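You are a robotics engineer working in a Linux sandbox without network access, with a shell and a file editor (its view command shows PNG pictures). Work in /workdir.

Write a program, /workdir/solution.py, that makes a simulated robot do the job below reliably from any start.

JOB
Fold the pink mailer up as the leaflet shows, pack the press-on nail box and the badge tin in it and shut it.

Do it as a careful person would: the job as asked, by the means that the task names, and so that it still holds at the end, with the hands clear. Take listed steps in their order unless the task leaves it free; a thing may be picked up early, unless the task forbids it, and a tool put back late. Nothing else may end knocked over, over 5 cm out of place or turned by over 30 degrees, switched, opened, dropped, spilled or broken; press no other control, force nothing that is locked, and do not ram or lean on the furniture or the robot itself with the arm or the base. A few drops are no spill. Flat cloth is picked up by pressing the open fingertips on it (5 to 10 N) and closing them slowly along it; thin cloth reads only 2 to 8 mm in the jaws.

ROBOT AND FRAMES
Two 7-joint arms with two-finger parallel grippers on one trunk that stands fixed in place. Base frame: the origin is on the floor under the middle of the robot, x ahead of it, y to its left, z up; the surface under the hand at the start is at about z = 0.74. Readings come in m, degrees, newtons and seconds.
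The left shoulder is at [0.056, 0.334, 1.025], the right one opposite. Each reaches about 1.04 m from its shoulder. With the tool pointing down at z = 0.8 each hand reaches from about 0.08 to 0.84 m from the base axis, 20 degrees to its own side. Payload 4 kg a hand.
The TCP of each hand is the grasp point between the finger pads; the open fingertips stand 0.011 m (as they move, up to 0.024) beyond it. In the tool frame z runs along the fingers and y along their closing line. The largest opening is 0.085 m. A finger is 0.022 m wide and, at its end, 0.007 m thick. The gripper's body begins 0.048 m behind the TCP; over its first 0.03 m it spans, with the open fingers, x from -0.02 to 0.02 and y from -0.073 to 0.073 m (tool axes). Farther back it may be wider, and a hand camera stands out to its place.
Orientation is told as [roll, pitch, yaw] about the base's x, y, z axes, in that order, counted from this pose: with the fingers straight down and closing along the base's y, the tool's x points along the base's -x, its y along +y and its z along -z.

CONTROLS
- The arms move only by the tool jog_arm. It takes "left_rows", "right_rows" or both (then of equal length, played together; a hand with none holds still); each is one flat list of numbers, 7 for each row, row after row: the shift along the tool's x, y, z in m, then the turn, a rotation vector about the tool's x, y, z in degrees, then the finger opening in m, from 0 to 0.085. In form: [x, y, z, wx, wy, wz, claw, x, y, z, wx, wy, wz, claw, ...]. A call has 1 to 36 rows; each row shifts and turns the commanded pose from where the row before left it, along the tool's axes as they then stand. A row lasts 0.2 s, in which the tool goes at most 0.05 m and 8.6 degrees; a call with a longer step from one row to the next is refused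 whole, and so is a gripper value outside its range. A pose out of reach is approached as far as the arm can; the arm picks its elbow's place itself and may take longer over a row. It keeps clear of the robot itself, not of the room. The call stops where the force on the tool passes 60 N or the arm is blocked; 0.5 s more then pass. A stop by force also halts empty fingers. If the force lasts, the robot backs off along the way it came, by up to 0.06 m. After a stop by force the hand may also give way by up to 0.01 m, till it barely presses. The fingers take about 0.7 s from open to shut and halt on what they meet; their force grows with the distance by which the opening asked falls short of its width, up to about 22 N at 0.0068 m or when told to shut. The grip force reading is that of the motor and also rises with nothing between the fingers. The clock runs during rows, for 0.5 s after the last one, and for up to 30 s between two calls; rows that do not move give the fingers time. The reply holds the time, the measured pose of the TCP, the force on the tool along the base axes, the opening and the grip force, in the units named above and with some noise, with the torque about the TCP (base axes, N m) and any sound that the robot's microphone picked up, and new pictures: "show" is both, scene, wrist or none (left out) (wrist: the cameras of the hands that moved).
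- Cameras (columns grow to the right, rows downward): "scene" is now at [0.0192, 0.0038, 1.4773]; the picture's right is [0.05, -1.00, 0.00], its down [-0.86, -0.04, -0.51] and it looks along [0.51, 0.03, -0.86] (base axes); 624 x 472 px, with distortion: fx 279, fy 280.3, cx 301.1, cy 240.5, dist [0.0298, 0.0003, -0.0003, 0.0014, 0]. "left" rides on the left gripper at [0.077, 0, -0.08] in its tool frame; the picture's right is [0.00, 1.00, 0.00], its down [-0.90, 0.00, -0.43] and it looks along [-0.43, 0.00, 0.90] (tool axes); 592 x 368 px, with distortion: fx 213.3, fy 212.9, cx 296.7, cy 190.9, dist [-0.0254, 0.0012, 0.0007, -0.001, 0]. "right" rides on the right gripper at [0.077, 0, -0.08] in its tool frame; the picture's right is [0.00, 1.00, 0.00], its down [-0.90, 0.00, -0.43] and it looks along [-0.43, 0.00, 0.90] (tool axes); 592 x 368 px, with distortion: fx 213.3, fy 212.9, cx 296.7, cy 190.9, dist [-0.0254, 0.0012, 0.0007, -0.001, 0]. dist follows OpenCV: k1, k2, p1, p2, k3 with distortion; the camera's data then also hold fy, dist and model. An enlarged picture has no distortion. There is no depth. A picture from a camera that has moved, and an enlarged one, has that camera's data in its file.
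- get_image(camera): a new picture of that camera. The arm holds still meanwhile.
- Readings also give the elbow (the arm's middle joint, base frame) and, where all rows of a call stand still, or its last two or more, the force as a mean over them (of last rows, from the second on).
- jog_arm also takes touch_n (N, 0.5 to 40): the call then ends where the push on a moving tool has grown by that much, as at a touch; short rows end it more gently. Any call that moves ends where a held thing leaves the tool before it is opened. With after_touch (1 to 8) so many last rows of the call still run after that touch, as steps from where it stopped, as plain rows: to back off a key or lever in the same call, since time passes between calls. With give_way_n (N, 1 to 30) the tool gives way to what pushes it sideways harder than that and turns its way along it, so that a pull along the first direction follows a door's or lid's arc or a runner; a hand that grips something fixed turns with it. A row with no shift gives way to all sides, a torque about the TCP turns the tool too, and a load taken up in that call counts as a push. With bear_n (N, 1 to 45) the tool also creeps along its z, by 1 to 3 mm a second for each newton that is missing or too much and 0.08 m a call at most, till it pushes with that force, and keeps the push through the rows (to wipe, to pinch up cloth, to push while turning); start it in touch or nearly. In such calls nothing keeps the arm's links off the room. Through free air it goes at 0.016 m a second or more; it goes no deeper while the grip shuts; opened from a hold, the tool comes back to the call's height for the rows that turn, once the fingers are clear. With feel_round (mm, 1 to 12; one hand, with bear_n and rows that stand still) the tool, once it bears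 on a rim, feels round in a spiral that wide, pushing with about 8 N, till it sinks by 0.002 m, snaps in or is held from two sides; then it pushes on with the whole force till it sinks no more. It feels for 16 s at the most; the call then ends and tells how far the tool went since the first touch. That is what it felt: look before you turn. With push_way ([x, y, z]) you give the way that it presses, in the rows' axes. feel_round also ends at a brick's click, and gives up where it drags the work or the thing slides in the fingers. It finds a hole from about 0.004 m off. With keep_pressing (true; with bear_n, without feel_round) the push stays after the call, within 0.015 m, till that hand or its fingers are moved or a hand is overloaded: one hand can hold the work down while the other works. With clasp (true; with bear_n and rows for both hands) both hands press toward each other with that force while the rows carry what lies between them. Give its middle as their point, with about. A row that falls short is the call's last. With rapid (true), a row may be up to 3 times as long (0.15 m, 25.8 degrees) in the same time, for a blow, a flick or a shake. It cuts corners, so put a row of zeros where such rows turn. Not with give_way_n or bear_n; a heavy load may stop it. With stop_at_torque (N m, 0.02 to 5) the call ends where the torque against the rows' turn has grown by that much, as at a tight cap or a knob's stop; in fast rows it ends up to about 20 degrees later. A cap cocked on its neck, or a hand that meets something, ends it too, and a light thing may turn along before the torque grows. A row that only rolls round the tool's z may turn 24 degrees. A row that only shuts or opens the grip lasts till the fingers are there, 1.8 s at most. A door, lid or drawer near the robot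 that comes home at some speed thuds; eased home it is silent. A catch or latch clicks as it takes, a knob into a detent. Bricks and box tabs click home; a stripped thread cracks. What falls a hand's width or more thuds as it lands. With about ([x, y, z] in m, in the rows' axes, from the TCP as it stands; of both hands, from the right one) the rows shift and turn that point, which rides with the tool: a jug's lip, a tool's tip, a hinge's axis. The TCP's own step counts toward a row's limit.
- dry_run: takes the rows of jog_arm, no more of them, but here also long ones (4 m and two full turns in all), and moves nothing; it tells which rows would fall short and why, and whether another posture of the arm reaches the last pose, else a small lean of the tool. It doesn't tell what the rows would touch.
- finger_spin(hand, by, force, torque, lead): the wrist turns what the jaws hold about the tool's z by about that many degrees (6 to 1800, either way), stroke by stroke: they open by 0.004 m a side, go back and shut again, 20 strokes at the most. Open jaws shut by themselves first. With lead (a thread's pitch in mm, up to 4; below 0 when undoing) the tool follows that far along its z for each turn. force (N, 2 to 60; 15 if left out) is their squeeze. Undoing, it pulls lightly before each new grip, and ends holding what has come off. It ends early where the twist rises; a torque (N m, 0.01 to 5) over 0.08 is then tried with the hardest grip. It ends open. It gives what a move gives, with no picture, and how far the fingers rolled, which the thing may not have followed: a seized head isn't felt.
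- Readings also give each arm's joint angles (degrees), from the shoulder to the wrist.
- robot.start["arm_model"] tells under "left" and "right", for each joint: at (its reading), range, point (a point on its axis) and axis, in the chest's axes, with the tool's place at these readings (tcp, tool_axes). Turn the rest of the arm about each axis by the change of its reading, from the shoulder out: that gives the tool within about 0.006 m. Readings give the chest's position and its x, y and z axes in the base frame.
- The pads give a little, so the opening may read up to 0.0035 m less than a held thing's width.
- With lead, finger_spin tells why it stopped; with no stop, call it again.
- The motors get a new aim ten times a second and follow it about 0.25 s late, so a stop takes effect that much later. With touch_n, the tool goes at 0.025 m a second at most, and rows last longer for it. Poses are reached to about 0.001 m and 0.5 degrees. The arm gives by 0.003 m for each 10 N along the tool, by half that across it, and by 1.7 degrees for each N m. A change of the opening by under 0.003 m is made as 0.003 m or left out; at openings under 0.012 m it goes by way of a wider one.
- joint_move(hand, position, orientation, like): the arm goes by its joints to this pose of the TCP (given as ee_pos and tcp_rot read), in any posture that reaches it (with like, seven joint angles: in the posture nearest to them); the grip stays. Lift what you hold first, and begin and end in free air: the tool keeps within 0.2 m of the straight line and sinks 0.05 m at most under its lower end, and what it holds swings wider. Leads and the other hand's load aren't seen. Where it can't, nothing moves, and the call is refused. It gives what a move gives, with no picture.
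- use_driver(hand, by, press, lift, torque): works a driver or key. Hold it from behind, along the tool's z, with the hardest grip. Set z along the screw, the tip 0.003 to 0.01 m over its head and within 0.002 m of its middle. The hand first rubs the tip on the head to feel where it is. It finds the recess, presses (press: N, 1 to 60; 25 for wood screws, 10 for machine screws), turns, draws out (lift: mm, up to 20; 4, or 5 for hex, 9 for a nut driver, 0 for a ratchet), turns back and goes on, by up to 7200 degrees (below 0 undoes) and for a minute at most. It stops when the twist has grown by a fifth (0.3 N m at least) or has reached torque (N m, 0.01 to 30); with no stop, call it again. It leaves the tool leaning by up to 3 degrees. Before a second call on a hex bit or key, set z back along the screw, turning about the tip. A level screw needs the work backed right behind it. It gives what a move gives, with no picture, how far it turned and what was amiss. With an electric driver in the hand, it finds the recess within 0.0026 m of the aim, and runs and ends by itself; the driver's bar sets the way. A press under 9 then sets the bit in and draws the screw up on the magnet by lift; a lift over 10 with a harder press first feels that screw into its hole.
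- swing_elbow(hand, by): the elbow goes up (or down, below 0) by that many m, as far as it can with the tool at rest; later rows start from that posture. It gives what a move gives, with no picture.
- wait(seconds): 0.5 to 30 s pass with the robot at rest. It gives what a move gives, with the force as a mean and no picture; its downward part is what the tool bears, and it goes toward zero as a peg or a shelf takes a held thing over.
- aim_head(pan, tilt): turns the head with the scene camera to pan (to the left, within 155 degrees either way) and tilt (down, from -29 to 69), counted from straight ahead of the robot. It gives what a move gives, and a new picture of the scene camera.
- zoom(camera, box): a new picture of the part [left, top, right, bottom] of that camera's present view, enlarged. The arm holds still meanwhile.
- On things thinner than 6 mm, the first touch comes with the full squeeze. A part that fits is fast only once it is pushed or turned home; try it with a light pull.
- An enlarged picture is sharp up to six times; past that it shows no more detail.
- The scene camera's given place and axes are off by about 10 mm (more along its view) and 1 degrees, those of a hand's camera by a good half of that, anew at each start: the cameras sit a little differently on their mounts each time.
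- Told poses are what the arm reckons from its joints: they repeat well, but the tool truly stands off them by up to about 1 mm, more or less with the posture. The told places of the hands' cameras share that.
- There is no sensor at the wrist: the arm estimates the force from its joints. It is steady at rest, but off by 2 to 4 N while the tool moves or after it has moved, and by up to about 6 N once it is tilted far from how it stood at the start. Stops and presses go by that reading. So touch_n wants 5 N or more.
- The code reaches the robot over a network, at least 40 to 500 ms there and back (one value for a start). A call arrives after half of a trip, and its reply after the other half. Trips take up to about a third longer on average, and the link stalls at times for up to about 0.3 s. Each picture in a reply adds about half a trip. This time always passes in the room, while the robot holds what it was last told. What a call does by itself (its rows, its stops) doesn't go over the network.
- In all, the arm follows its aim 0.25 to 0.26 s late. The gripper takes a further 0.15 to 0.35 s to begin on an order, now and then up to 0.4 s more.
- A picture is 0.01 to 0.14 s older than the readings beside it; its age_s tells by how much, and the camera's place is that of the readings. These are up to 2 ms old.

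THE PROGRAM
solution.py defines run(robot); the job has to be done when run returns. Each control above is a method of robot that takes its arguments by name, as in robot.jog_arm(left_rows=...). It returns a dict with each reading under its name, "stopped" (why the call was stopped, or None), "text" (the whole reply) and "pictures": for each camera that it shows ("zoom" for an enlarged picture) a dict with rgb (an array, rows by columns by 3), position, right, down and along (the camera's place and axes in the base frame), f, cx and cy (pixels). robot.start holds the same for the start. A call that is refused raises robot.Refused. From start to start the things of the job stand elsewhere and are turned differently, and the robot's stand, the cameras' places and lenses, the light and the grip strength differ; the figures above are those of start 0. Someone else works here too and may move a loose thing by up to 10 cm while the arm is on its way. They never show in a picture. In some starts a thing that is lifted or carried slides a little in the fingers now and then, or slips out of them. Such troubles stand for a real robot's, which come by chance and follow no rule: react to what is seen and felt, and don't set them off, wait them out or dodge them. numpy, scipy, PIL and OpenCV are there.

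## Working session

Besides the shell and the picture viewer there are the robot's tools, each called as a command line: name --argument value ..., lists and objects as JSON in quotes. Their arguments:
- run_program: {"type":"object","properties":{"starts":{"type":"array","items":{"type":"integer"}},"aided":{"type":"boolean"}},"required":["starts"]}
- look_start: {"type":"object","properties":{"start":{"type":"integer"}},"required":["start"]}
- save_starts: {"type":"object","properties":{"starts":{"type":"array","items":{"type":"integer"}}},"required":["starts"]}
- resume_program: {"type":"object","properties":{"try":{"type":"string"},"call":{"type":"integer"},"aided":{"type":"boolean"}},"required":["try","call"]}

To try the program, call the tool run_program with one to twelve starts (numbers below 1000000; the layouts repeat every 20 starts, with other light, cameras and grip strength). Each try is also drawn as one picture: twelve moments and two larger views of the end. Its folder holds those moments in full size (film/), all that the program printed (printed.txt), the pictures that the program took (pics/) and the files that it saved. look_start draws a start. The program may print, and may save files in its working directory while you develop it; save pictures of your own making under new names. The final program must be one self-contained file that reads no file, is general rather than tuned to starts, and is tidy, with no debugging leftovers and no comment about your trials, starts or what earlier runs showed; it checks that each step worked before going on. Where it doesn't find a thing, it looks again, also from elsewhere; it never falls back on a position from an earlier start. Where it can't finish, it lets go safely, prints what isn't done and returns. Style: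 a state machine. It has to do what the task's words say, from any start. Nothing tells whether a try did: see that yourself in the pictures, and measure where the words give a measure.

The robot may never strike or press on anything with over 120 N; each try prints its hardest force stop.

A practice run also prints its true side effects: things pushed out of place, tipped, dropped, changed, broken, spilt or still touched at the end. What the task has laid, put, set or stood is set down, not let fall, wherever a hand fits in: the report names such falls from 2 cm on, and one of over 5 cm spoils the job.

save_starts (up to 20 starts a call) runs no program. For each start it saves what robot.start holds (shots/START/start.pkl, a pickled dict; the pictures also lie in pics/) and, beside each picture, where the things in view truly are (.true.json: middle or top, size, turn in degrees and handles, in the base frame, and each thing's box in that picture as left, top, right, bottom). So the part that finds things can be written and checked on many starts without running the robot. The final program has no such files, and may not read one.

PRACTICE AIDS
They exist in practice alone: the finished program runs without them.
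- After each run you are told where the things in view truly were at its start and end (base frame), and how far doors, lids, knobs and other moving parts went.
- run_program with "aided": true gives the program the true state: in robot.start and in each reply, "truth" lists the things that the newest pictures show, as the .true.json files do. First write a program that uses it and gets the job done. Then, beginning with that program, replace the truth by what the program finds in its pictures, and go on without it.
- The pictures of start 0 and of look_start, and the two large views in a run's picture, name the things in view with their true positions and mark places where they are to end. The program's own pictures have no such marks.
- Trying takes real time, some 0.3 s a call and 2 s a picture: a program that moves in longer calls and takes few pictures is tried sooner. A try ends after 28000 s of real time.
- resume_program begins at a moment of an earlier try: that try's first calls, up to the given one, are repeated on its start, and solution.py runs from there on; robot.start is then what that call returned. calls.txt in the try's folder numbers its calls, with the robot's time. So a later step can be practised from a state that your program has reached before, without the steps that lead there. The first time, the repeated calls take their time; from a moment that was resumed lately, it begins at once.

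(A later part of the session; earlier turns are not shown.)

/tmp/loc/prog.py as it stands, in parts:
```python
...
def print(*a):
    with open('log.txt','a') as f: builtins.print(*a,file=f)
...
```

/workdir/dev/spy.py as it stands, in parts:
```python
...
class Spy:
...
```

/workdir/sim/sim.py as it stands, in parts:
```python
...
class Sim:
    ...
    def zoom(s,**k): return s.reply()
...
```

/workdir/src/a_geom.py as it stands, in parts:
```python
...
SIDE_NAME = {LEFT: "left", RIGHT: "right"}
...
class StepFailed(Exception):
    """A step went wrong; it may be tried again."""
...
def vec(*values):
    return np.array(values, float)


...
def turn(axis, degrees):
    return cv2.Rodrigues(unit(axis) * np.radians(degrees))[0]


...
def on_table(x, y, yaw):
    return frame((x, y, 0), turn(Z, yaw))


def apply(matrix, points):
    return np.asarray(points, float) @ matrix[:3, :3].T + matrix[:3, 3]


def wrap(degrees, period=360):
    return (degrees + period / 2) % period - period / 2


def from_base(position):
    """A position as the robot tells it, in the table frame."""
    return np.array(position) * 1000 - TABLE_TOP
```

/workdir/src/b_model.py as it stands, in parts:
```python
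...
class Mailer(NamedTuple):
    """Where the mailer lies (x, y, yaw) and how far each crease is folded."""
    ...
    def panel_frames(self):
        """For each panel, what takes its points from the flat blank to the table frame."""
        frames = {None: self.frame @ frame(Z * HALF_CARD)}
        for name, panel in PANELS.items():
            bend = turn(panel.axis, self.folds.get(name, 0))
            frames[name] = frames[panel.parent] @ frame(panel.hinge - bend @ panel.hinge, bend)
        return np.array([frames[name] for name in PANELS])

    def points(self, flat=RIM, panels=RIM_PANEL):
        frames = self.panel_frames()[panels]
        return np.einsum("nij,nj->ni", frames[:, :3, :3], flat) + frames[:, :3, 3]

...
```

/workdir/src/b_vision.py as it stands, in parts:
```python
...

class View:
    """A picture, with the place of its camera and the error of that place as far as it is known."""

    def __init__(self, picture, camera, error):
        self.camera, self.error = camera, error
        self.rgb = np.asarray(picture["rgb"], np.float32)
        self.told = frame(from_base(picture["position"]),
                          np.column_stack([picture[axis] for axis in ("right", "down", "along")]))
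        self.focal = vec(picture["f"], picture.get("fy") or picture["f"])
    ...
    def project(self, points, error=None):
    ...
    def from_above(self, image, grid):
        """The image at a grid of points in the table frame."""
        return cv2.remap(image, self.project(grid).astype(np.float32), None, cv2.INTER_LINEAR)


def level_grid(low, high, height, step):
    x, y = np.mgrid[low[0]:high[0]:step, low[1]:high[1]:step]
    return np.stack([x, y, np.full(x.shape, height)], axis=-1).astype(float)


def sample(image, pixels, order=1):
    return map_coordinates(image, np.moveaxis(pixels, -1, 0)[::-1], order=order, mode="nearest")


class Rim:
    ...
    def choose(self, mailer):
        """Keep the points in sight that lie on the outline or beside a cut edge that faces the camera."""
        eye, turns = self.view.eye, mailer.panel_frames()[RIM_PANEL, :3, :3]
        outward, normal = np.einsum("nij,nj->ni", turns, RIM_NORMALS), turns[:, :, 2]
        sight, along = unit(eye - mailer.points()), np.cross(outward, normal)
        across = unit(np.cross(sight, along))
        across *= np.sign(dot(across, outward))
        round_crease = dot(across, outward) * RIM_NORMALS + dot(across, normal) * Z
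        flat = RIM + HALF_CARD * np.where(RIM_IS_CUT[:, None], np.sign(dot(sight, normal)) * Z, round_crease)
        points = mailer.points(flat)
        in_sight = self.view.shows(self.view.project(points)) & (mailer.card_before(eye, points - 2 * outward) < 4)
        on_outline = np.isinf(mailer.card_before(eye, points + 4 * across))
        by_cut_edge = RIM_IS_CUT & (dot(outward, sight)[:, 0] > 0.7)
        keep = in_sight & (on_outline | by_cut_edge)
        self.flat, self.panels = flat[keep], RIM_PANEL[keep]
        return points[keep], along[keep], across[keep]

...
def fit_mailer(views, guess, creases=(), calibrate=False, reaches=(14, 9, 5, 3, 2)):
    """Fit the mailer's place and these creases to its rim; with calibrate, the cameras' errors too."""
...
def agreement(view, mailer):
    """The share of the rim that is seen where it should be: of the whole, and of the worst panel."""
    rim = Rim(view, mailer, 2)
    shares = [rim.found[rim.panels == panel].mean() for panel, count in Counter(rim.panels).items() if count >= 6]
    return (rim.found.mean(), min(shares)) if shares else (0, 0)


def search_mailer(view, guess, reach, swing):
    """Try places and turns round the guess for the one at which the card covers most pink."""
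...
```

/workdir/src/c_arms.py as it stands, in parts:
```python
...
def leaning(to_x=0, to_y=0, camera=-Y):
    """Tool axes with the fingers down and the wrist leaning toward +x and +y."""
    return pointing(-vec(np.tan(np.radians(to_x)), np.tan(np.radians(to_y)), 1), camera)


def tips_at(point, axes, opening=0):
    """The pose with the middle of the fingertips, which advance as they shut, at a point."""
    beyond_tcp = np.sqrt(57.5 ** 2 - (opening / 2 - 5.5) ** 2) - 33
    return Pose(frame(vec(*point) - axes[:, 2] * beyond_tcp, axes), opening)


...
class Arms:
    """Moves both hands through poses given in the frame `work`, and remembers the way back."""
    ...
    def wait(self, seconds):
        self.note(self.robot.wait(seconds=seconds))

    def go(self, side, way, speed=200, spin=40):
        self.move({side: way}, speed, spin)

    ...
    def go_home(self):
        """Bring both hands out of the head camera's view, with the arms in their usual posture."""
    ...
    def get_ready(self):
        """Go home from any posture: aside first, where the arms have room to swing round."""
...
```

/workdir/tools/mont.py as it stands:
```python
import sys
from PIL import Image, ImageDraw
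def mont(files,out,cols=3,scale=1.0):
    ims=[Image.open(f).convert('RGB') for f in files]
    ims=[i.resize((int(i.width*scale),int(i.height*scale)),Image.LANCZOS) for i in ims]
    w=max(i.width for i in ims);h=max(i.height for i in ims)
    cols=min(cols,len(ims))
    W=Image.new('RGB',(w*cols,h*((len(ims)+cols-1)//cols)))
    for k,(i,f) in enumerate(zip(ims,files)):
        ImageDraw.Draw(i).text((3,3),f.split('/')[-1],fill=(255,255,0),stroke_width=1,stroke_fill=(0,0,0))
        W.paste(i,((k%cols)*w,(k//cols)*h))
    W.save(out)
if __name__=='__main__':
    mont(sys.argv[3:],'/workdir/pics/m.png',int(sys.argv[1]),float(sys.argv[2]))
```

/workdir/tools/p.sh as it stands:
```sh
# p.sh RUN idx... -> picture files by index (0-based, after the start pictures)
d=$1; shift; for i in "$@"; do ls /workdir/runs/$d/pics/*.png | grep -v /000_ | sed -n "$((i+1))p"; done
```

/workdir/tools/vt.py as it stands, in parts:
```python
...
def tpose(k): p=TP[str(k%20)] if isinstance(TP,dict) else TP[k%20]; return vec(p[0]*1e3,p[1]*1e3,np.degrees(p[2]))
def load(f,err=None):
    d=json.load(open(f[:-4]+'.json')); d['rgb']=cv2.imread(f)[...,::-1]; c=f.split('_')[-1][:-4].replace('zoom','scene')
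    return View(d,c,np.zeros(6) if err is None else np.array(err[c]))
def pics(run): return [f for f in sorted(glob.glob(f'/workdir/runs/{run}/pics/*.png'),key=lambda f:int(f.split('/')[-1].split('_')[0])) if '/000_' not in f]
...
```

```bash
cd /workdir; python - <<'E'
import cv2
im=cv2.imread('pics/m.png'); h=im.shape[0]//2
a=im[h+50:h+470,200:620]; b=im[h+180:h+600,900:1540]
import numpy as np
cv2.imwrite('pics/m1.png',cv2.resize(np.hstack([a,b]),None,fx=1.4,fy=1.4))
E
```

```text
(no output)
```

View /workdir/pics/m1.png

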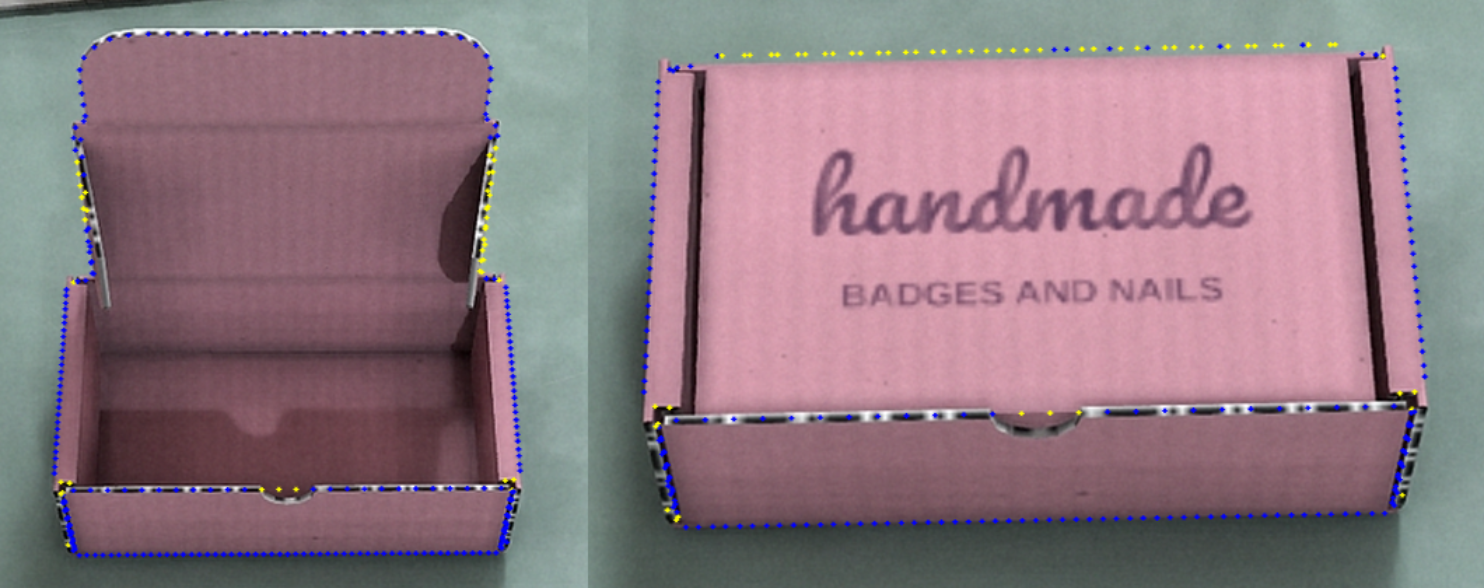

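save_starts --starts '[20,21,22,23,24,25,26,27,28,29,30,31,32,33,34,35,36,37,38,39]'

```text
shots/20: start.pkl, pics/000_scene.true.json, pics/000_right.true.json, pics/000_left.true.json
shots/21: start.pkl, pics/000_scene.true.json, pics/000_right.true.json, pics/000_left.true.json
shots/22: start.pkl, pics/000_scene.true.json, pics/000_right.true.json, pics/000_left.true.json
shots/23: start.pkl, pics/000_scene.true.json, pics/000_right.true.json, pics/000_left.true.json
shots/24: start.pkl, pics/000_scene.true.json, pics/000_right.true.json, pics/000_left.true.json
shots/25: start.pkl, pics/000_scene.true.json, pics/000_right.true.json, pics/000_left.true.json
shots/26: start.pkl, pics/000_scene.true.json, pics/000_right.true.json, pics/000_left.true.json
shots/27: start.pkl, pics/000_scene.true.json, pics/000_right.true.json, pics/000_left.true.json
shots/28: start.pkl, pics/000_scene.true.json, pics/000_right.true.json, pics/000_left.true.json
shots/29: start.pkl, pics/000_scene.true.json, pics/000_right.true.json, pics/000_left.true.json
shots/30: start.pkl, pics/000_scene.true.json, pics/000_right.true.json, pics/000_left.true.json
shots/31: start.pkl, pics/000_scene.true.json, pics/000_right.true.json, pics/000_left.true.json
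shots/32: start.pkl, pics/000_scene.true.json, pics/000_right.true.json, pics/000_left.true.json
shots/33: start.pkl, pics/000_scene.true.json, pics/000_right.true.json, pics/000_left.true.json
shots/34: start.pkl, pics/000_scene.true.json, pics/000_right.true.json, pics/000_left.true.json
shots/35: start.pkl, pics/000_scene.true.json, pics/000_right.true.json, pics/000_left.true.json
shots/36: start.pkl, pics/000_scene.true.json, pics/000_right.true.json, pics/000_left.true.json
shots/37: start.pkl, pics/000_scene.true.json, pics/000_right.true.json, pics/000_left.true.json
shots/38: start.pkl, pics/000_scene.true.json, pics/000_right.true.json, pics/000_left.true.json
shots/39: start.pkl, pics/000_scene.true.json, pics/000_right.true.json, pics/000_left.true.json
```

```bash
cd /workdir; sed -i 's/(dot(outward, sight)\[:, 0\] > 0.7)/(dot(outward, sight)[:, 0] > 0.5)/' src/b_vision.py
cat > src/b_vision2.py <<'E'
def silhouette(view, mailer):
    mask = np.zeros(view.pink.shape, np.uint8)
    for panel, placed in zip(PANELS.values(), mailer.panel_frames()):
        cv2.fillConvexPoly(mask, np.int32(view.project(apply(placed, panel.corners)).round()), 1)
    return cv2.dilate(mask, np.ones((5, 5)))


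def largest_patch(mask):
    count, labels, stats, _ = cv2.connectedComponentsWithStats(np.uint8(mask))
    return labels == 1 + stats[1:, cv2.CC_STAT_AREA].argmax() if count > 1 else labels > 0


def free_span(view, mailer):
    """The x of the table's near edge, and of the first big thing behind the blank, straight ahead."""
    grid = level_grid((130, -300), (950, 300), 0, 3)
    free = view.from_above(np.uint8(view.pink < -TINT) | silhouette(view, mailer), grid)
    taken = cv2.morphologyEx(1 - cv2.medianBlur(free, 5), cv2.MORPH_OPEN, np.ones((15, 45)))
    free = largest_patch(taken == 0)[:, np.abs(grid[0, :, 1]) < 110]
    x = grid[free.all(axis=1), 0, 0]
    if len(x) == 0 or np.ptp(x) < 350:
        raise StepFailed("no free stretch of table was seen")
    return x.min(), x.max()


def find_tin(view, grid, allowed):
    """The place (x, y, 0) round which the edges in a view from above best form the tin's rim."""
    step = grid[1, 0, 0] - grid[0, 0, 0]
    image = view.from_above(view.smooth, grid)
    slope = cv2.Sobel(image, -1, 0, 1) + 1j * cv2.Sobel(image, -1, 1, 0)
    edges = np.sum(slope ** 2, axis=2)
    edges /= np.abs(edges) + 60 ** 2
    span = np.arange(-(30 // step), 30 // step + 1) * step
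    offsets = span[:, None] + 1j * span
    ring = (np.abs(np.abs(offsets) - 25) < 3) * np.exp(2j * np.angle(offsets))
    match = sum(cv2.filter2D(np.float32(part(edges)), -1, np.float32(part(ring))) for part in (np.real, np.imag))
    match *= allowed / np.abs(ring).sum()
    if match.max() < 0.3:
        return None
    return grid[largest_patch(match > 0.95 * match.max())].mean(axis=0) * [1, 1, 0]


def find_nail_box(view, grid, allowed):
    """The place (x, y, yaw of the long side) at which the box has the outline of the purple patch."""
    red, green, blue = np.moveaxis(view.from_above(view.smooth, grid), -1, 0)
    purple = allowed & (red + blue - 2 * green > TINT) & (blue - green > 0.65 * (red - green))
    purple = cv2.morphologyEx(cv2.medianBlur(np.uint8(purple), 3), cv2.MORPH_CLOSE, np.ones((7, 7)))
    patch = grid[largest_patch(purple)][:, :2]
    if len(patch) < 100:
        return None
    middle, size, yaw = cv2.minAreaRect(np.float32(patch))
    top, eye = grid[0, 0, 2], view.eye
    corners = np.array([(x, y, z) for x in (-45, 45) for y in (-27.5, 27.5) for z in (top - ITEM_HEIGHT, top)])
    ways = np.array([turn(Z, yaw + angle)[:2, 0] for angle in range(0, 360, 15)]).T

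    def misfit(place):
        rays = apply(on_table(*place), corners) - eye
        outline = eye + rays * (top - eye[2]) / rays[:, 2:]
        return (outline[:, :2] @ ways).max(axis=0) - (patch @ ways).max(axis=0)

    fit = least_squares(misfit, vec(*middle, yaw + 90 * (size[0] < size[1])), loss="soft_l1")
    return fit.x if np.abs(fit.fun).mean() < 7 else None


E
sed -i 's/^class View:/TINT = 12\nITEM_HEIGHT = 18\n\n\nclass View:/' src/b_vision.py
cat > /tmp/t3.py <<'E'
exec(open('/workdir/tools/vt.py').read())
ERR=pickle.load(open('/tmp/err.pkl','rb'))
for k in ERR:
    T={t['name']:t for t in json.load(open(f'/workdir/shots/{k%20}/pics/000_scene.true.json'))['things']}
    V=[load(f,ERR[k]) for f in pics(f'030_start{k}')]; m=Mailer(tpose(k),{}); out=[]; t=time.time()
    g=level_grid((200,-650),(800,650),18,2); al=V[1].from_above(silhouette(V[1],m),g)==0
    for n,f,i in(('press-on nail box',find_nail_box,6),('badge tin',find_tin,10)):
        p=vec(*from_base(T[n]['centre'])[:2],T[n]['yaw']*(i==6)); g2=level_grid(p[:2]-130,p[:2]+130,18,1)
        for r in(f(V[1],g,al),f(V[i],g2,V[i].from_above(silhouette(V[i],m),g2)==0)):
            out.append(None if r is None else np.r_[(r-p)[:2],wrap((r-p)[2],180)])
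    print(k,free_span(V[1],m),*out,round(time.time()-t,1))
E
python /tmp/t3.py | sed 's/np.float64//g'
```

```text
3 ((265.0), (727.0)) [ 0.8 -2.2  0.4] [ 1.8 -0.9  0.1] [0. 1. 0.] [0.  0.3 0. ] 0.2
5 ((322.0), (757.0)) [0.4 1.1 1.4] [-0.5 -0.   0.7] [2. 3. 0.] [0.9 2.6 0. ] 0.2
7 ((319.0), (763.0)) [ 1.1 -0.8 -0.7] [-0.5 -0.8  0.2] [1. 1. 0.] [0.2 1.2 0. ] 0.1
9 ((220.0), (664.0)) [0.6 1.1 0.3] [-0.8  0.   0.1] [0.7 1.2 0. ] [1.  0.5 0. ] 0.1
10 ((265.0), (724.0)) [ 1.5  0.1 -0.7] [-0.   0.1 -0.3] [0. 2. 0.] [-0.5  1.5  0. ] 0.1
48 ((271.0), (715.0)) [ 1.8 -1.5  0.3] [ 0.  -0.4  0.1] [-1.5  0.8  0. ] [-0.5  0.   0. ] 0.1
15 ((322.0), (751.0)) [ 1.5 -0.3 -0. ] [-0.7 -0.5 -0. ] [-1.   2.4  0. ] [-0.4  0.8  0. ] 0.2
1 ((223.0), (655.0)) [-1.3 -0.7  1.6] [-1.  -1.5  0.5] [0.7 1.8 0. ] [-0.5  0.5  0. ] 0.2
```

```bash
cd /workdir; cat > /tmp/t4.py <<'E'
exec(open('/workdir/tools/vt.py').read())
for k in map(int,sys.argv[1:]):
    T={t['name']:t for t in json.load(open(f'/workdir/shots/{k%20}/pics/000_scene.true.json'))['things']}
    v=load(f'/workdir/shots/{k}/pics/000_scene.png'); m=fit_mailer([v],search_mailer(v,Mailer(vec(520,0,0),{}),200,180)); e=m.place-tpose(k); e[2]=wrap(e[2]); out=[]
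    g=level_grid((200,-650),(720,650),18,2); al=v.from_above(silhouette(v,m),g)==0
    for n,f in(('press-on nail box',find_nail_box),('badge tin',find_tin)):
        r=f(v,g,al); out.append(None if r is None else round(np.linalg.norm(r[:2]-from_base(T[n]['centre'])[:2]-e[:2])))
    a=sample(v.pink,v.project(m.points(RIM-10*RIM_NORMALS))); b=sample(v.pink,v.project(m.points(RIM+15*RIM_NORMALS)[RIM_IS_CUT]))
    try: fs=np.int32(free_span(v,m)-e[0])
    except StepFailed: fs=None
    print(k,np.int32(e),'%.2f'%agreement(v,m)[0],np.int32(np.percentile(a,[15,50])),int(np.percentile(b,30)),fs,*out,end=' | ' if k%2==0 else '\n')
E
(python /tmp/t4.py $(seq 0 19) > /tmp/a.txt &  python /tmp/t4.py $(seq 20 39) > /tmp/b.txt; wait); cat /tmp/a.txt /tmp/b.txt
```

```text
0 [17 -2 -1] 0.90 [54 57] -45 [307 751] 10 12 | 1 [-9  1  0] 0.98 [62 65] -27 [220 658] 4 2
2 [-5  3  0] 0.93 [63 67] -34 [267 720] 3 1 | 3 [10 15  0] 0.89 [29 41] -45 [263 728] 3 2
4 [-16  -1   0] 0.97 [59 63] -31 [221 674] 3 4 | 5 [15  1  0] 0.93 [67 70] -27 [318 759] 8 5
6 [ -3 -15   0] 0.91 [47 57] -41 [316 766] 7 7 | 7 [-6 -6  0] 0.94 [63 67] -31 [319 715] 5 7
8 [5 2 0] 0.93 [58 64] -30 [268 715] 1 1 | 9 [ -6 -21  -1] 0.98 [63 67] -38 [220 664] 9 7
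10 [25  1  0] 0.86 [46 54] -38 [266 725] 11 3 | 11 [8 1 0] 0.93 [68 70] -30 [367 820] 3 2
12 [1 4 1] 0.91 [63 68] -33 [320 761] 6 7 | 13 [  4 -27   0] 0.93 [55 59] -38 [269 728] 4 5
14 [ 0 12  0] 0.98 [54 59] -41 [259 745] 6 1 | 15 [-3 22  0] 0.93 [53 58] -27 [322 754] 4 5
16 [-10   0   0] 0.90 [63 67] -28 [371 809] 6 4 | 17 [ 4 -5  0] 0.96 [68 70] -26 [320 752] 2 3
18 [-16  -6  -1] 0.98 [62 65] -33 [221 653] 11 7 | 19 [ 4 10  0] 0.93 [61 66] -31 [320 767] 2 6
20 [ -8 -11  -1] 0.93 [61 71] -25 [324 759] 8 14 | 21 [ 0 -1  0] 0.98 [63 69] -34 [220 655] 4 5
22 [-10  -2   0] 0.93 [66 71] -27 [269 719] 7 2 | 23 [ 2 -7  0] 0.83 [60 64] -37 [259 730] 5 11
24 [-26   2   0] 0.62 [28 52] -30 [219 663] 10 15 | 25 [-11   0   0] 0.93 [50 56] -34 [318 762] 2 5
26 [ -9 -17   1] 0.85 [41 62] -40 [322 763] None 13 | 27 [  6 -13  -1] 0.89 [51 58] -40 [315 762] 11 7
28 [11 -9  0] 0.94 [60 65] -32 [268 718] 5 5 | 29 [-10 -11   0] 0.89 [47 61] -35 [221 659] 17 4
30 [-3 12  0] 0.94 [66 70] -32 [265 721] 7 3 | 31 [-14   7   0] 0.93 [46 56] -29 [369 816] 11 8
32 [2 7 0] 0.90 [57 63] -35 [319 760] 3 3 | 33 [13  3  0] 0.84 [43 52] -34 [266 653] 2 7
34 [309  38  21] 0.15 [0 0] 0 [288 639] None 302 | 35 [-22   2   0] 0.94 [54 60] -36 [320 749] 3 5
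36 [  3 -12   0] 0.89 [53 61] -37 [369 813] 4 10 | 37 [-19  -1   0] 0.98 [56 63] -43 [317 752] 5 5
38 [7 6 0] 0.82 [38 58] -35 [221 644] 9 15 | 39 [-10  -4   0] 0.93 [52 55] -38 [317 770] None 3
```

```bash
cd /workdir; python tools/mont.py 4 0.75 shots/{24,26,34,39}/pics/000_scene.png
```

```text
(no output)
```

View /workdir/pics/m.png

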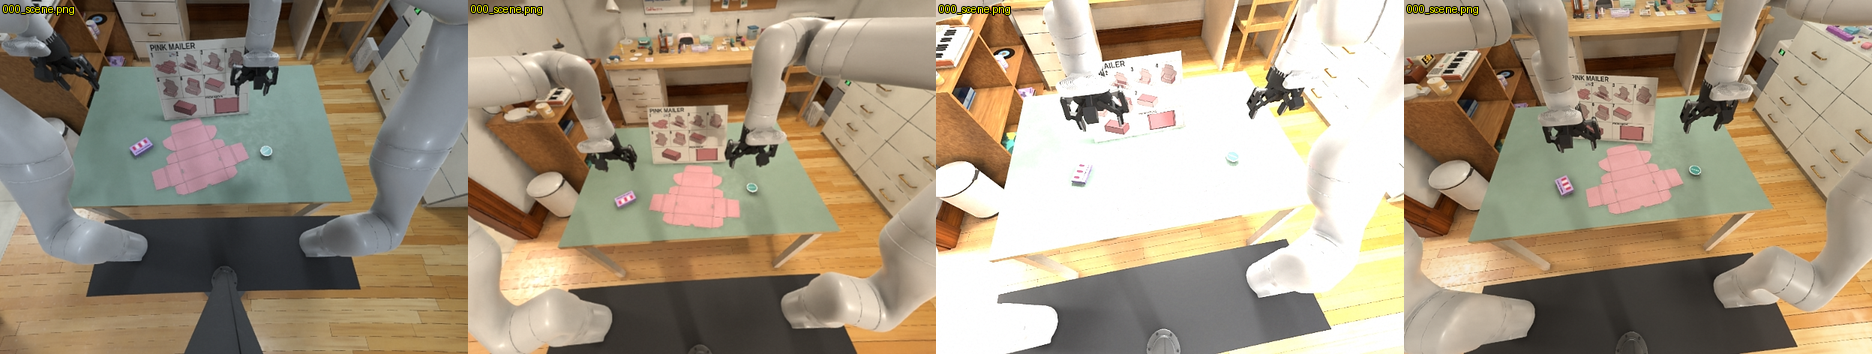

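```bash
cd /workdir; cat > dev/v2.py <<'E'
def run(robot):
    robot=Spy(robot); a=Arms(robot)
    robot.get_image(camera='scene'); a.get_ready()
    robot.aim_head(pan=0,tilt=57); robot.zoom(camera='scene',box=[230,180,410,316]); robot.zoom(camera='scene',box=[300,230,360,275])
    robot.aim_head(pan=0,tilt=69); robot.aim_head(pan=0,tilt=35); robot.aim_head(pan=50,tilt=50); robot.wait(seconds=5); robot.get_image(camera='scene')
    for s in SIDES:
        a.work=on_table(430,-100,-90); a.go(s,[tips_at((s*90,0,230),leaning(s*25,0,-s*X))]); robot.get_image(camera=SIDE_NAME[s]); a.go_home()
E
cat src/a_geom.py src/c_arms.py dev/spy.py dev/v2.py > solution.py; python - <<'E'
import cv2,numpy as np,json
for c in('scene','left','right'):
    print(c,' '.join('%d:%d/%d'%(k,im.mean(),100*(im.max(axis=2)>251).mean()) for k in range(40) for im in[cv2.imread(f'/workdir/shots/{k}/pics/000_{c}.png')]))
print([(cv2.imread(f'/workdir/shots/{k}/pics/000_scene.png').shape[:2],json.load(open(f'/workdir/shots/{k}/pics/000_scene.json'))['f'],json.load(open(f'/workdir/shots/{k}/pics/000_left.json'))['f']) for k in (0,24,26,34,39)], {json.load(open(f'/workdir/shots/{k}/pics/000_{c}.json')).get('model') for k in range(40) for c in('scene','left')})
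E
```

```text
scene 0:145/2 1:111/0 2:132/1 3:174/16 4:126/0 5:138/1 6:139/0 7:145/0 8:123/0 9:148/2 10:127/0 11:142/1 12:138/1 13:145/0 14:133/0 15:111/0 16:138/0 17:130/0 18:120/0 19:140/5 20:132/0 21:141/1 22:127/0 23:143/0 24:111/0 25:128/0 26:139/2 27:133/0 28:132/1 29:120/0 30:143/1 31:120/0 32:133/0 33:127/0 34:204/62 35:137/0 36:149/0 37:151/3 38:120/0 39:130/0
left 0:154/6 1:125/0 2:145/1 3:154/0 4:134/0 5:132/0 6:133/0 7:129/0 8:137/0 9:144/0 10:103/0 11:169/14 12:133/0 13:157/0 14:125/0 15:124/3 16:139/0 17:153/13 18:134/0 19:128/0 20:122/0 21:132/0 22:130/0 23:145/0 24:119/0 25:127/0 26:143/2 27:154/9 28:152/10 29:145/1 30:161/13 31:117/0 32:125/0 33:146/0 34:159/8 35:128/0 36:152/1 37:140/0 38:142/0 39:145/0
right 0:128/0 1:142/0 2:142/0 3:170/11 4:121/0 5:159/5 6:155/7 7:136/0 8:120/0 9:135/0 10:133/0 11:156/1 12:145/0 13:157/0 14:144/0 15:103/0 16:130/0 17:152/0 18:160/6 19:132/0 20:148/0 21:156/9 22:150/0 23:159/0 24:145/0 25:165/17 26:118/0 27:144/0 28:155/0 29:148/0 30:105/0 31:148/0 32:122/0 33:152/0 34:161/11 35:133/0 36:148/0 37:142/0 38:152/0 39:157/5
[((472, 624), 279.0, 213.3), ((472, 624), 247.7, 213.3), ((472, 624), 243.1, 213.3), ((472, 624), 290.6, 213.3), ((472, 624), 258.6, 213.3)] {'radial'}
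```

run_program --starts '[34]' --aided true

```text
start 34: the program ran to its end; ended at 52 s after 18 calls; force stops 0; side effects: none; picture: runs/032_start34/film.png
truly, at the start (base frame, m): pink mailer middle [0.415, -0.12, 0.741], turned -78.0 degrees; press-on nail box middle [0.555, 0.221, 0.749], turned 160.0 degrees; pink mailer inside top [0.419, -0.119, 0.743], turned -78.0 degrees; badge tin middle [0.519, -0.399, 0.749], turned -130.0 degrees; pink mailer right inner wall middle [0.454, -0.303, 0.741], turned to -0.0 degrees (shut 90.0, open 0.0); pink mailer right wall top middle [0.447, -0.272, 0.741], turned to -0.0 degrees (shut 90.0, open 0.0); pink mailer right outer wall middle [0.441, -0.24, 0.741], turned to -0.0 degrees (shut 90.0, open 0.0); pink mailer right back ear middle [0.516, -0.214, 0.741], turned to 0.0 degrees (shut 90.0, open 0.0); pink mailer right front ear middle [0.361, -0.246, 0.741], turned to -0.0 degrees (shut 90.0, open 0.0); pink mailer left back ear middle [0.47, 0.006, 0.741], turned to 0.0 degrees (shut 90.0, open 0.0); pink mailer left inner wall middle [0.377, 0.062, 0.741], turned to -0.0 degrees (shut 90.0, open 0.0); pink mailer left wall top middle [0.384, 0.031, 0.741], turned to -0.0 degrees (shut 90.0, open 0.0); pink mailer left outer wall middle [0.39, 0.0, 0.741], turned to -0.0 degrees (shut 90.0, open 0.0); pink mailer left lid wing middle [0.551, 0.013, 0.741], turned to 0.0 degrees (shut 90.0, open 0.0); pink mailer right lid wing middle [0.593, -0.188, 0.741], turned to 0.0 degrees (shut 90.0, open 0.0); pink mailer left front ear middle [0.315, -0.026, 0.741], turned to -0.0 degrees (shut 90.0, open 0.0)
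truly, at the end (base frame, m): pink mailer middle [0.415, -0.12, 0.741], turned -78.0 degrees; press-on nail box middle [0.555, 0.221, 0.749], turned 160.0 degrees; pink mailer inside top [0.419, -0.119, 0.743], turned -78.0 degrees; badge tin middle [0.519, -0.399, 0.749], turned -130.0 degrees; pink mailer right inner wall middle [0.454, -0.303, 0.741], turned to -0.0 degrees (shut 90.0, open 0.0); pink mailer right wall top middle [0.447, -0.272, 0.741], turned to -0.0 degrees (shut 90.0, open 0.0); pink mailer right front ear middle [0.361, -0.246, 0.741], turned to -0.0 degrees (shut 90.0, open 0.0); pink mailer right outer wall middle [0.441, -0.24, 0.741], turned to -0.0 degrees (shut 90.0, open 0.0); pink mailer right back ear middle [0.516, -0.214, 0.741], turned to 0.0 degrees (shut 90.0, open 0.0); pink mailer front wall middle [0.337, -0.137, 0.741], turned to 0.0 degrees (shut 90.0, open 0.0); pink mailer right lid wing middle [0.593, -0.188, 0.741], turned to 0.0 degrees (shut 90.0, open 0.0); pink mailer back wall middle [0.494, -0.104, 0.741], turned to -0.0 degrees (shut 90.0, open 0.0); pink mailer left inner wall middle [0.377, 0.062, 0.741], turned to -0.0 degrees (shut 90.0, open 0.0)
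truly, parts that move: pink mailer right inner wall turns from 90 (shut) to 0 (open) degrees: -0 at the start, -0 to -0 on the way, -0 at the end; pink mailer right wall top turns from 90 (shut) to 0 (open) degrees: -0 at the start, -0 to -0 on the way, -0 at the end; pink mailer right outer wall turns from 90 (shut) to 0 (open) degrees: -0 at the start, -0 to -0 on the way, -0 at the end; pink mailer right back ear turns from 90 (shut) to 0 (open) degrees: 0 at the start, 0 to 0 on the way, 0 at the end; pink mailer right front ear turns from 90 (shut) to 0 (open) degrees: -0 at the start, -0 to -0 on the way, -0 at the end; pink mailer left back ear turns from 90 (shut) to 0 (open) degrees: 0 at the start, 0 to 0 on the way, 0 at the end; pink mailer left inner wall turns from 90 (shut) to 0 (open) degrees: -0 at the start, -0 to -0 on the way, -0 at the end; pink mailer left wall top turns from 90 (shut) to 0 (open) degrees: -0 at the start, -0 to -0 on the way, -0 at the end
```

```bash
cd /workdir; python tools/mont.py 5 0.55 $(sh tools/p.sh 032_start34 0 1 2 3 4 5 6 7 8 9) && echo ok
```

```text
ok
```

View /workdir/pics/m.png

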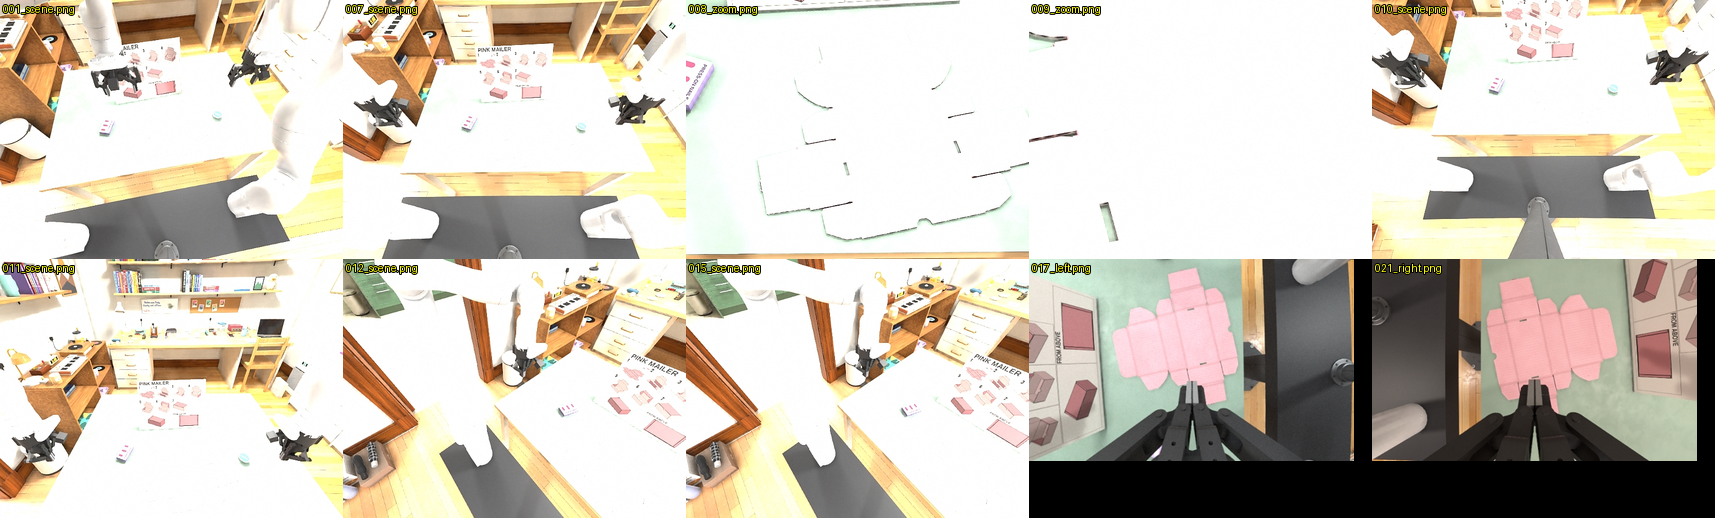

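```bash
cd /workdir; python - <<'E'
s=open('src/b_vision2.py').read()
s=s.replace('''    red, green, blue = np.moveaxis(view.from_above(view.smooth, grid), -1, 0)
    purple = allowed & (red + blue - 2 * green > TINT) & (blue - green > 0.65 * (red - green))
''','''    table = view.smooth[view.pink <= np.percentile(view.pink, 15)].mean(axis=0) + 1
    warmth = np.sqrt(1.06 * table[0] / table[2])
    red, green, blue = np.moveaxis(view.from_above(view.smooth, grid) * [1 / warmth, 1, warmth], -1, 0)
    purple = allowed & (red + blue - 2 * green > TINT) & (blue - green > 0.7 * (red - green))
''')
open('src/b_vision2.py','w').write(s)
E
(python /tmp/t4.py 3 10 26 39 > /tmp/a.txt &  python /tmp/t4.py 24 29 38 0 > /tmp/b.txt; wait); cat /tmp/a.txt /tmp/b.txt; python /tmp/t3.py | sed 's/np.float64//g' | cut -c1-60
```

```text
3 [10 15  0] 0.89 [29 41] -45 [263 728] 3 2
10 [25  1  0] 0.86 [46 54] -38 [266 725] 11 3 | 26 [ -9 -17   1] 0.85 [41 62] -40 [322 763] 10 13 | 39 [-10  -4   0] 0.93 [52 55] -38 [317 770] 2 3
24 [-26   2   0] 0.62 [28 52] -30 [219 663] 10 15 | 29 [-10 -11   0] 0.89 [47 61] -35 [221 659] 14 4
38 [7 6 0] 0.82 [38 58] -35 [221 644] 9 15 | 0 [17 -2 -1] 0.90 [54 57] -45 [307 751] 10 12 | 3 ((265.0), (727.0)) [ 0.5 -2.5  0.4] [ 1.8 -0.9  0.1] [0. 1
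5 ((322.0), (757.0)) [0.4 1.1 1.4] [-0.5 -0.1  0.7] [2. 3. 0
7 ((319.0), (763.0)) [ 1.1 -0.8 -0.7] [-0.5 -0.8  0.2] [1. 1
9 ((220.0), (664.0)) [0.6 1.  0.3] [-0.8  0.   0.1] [0.7 1.2
10 ((265.0), (724.0)) [ 1.5  0.2 -0.8] [-0.   0.1 -0.3] [0. 
48 ((271.0), (715.0)) [ 2.6 -1.   0.8] [ 0.1 -0.5  0. ] [-1.
15 ((322.0), (751.0)) [ 1.2 -0.3  1.6] [-0.6 -0.4  0. ] [-1.
1 ((223.0), (655.0)) [-1.2 -0.7  1.6] [-0.8 -1.   0.8] [0.7 
```

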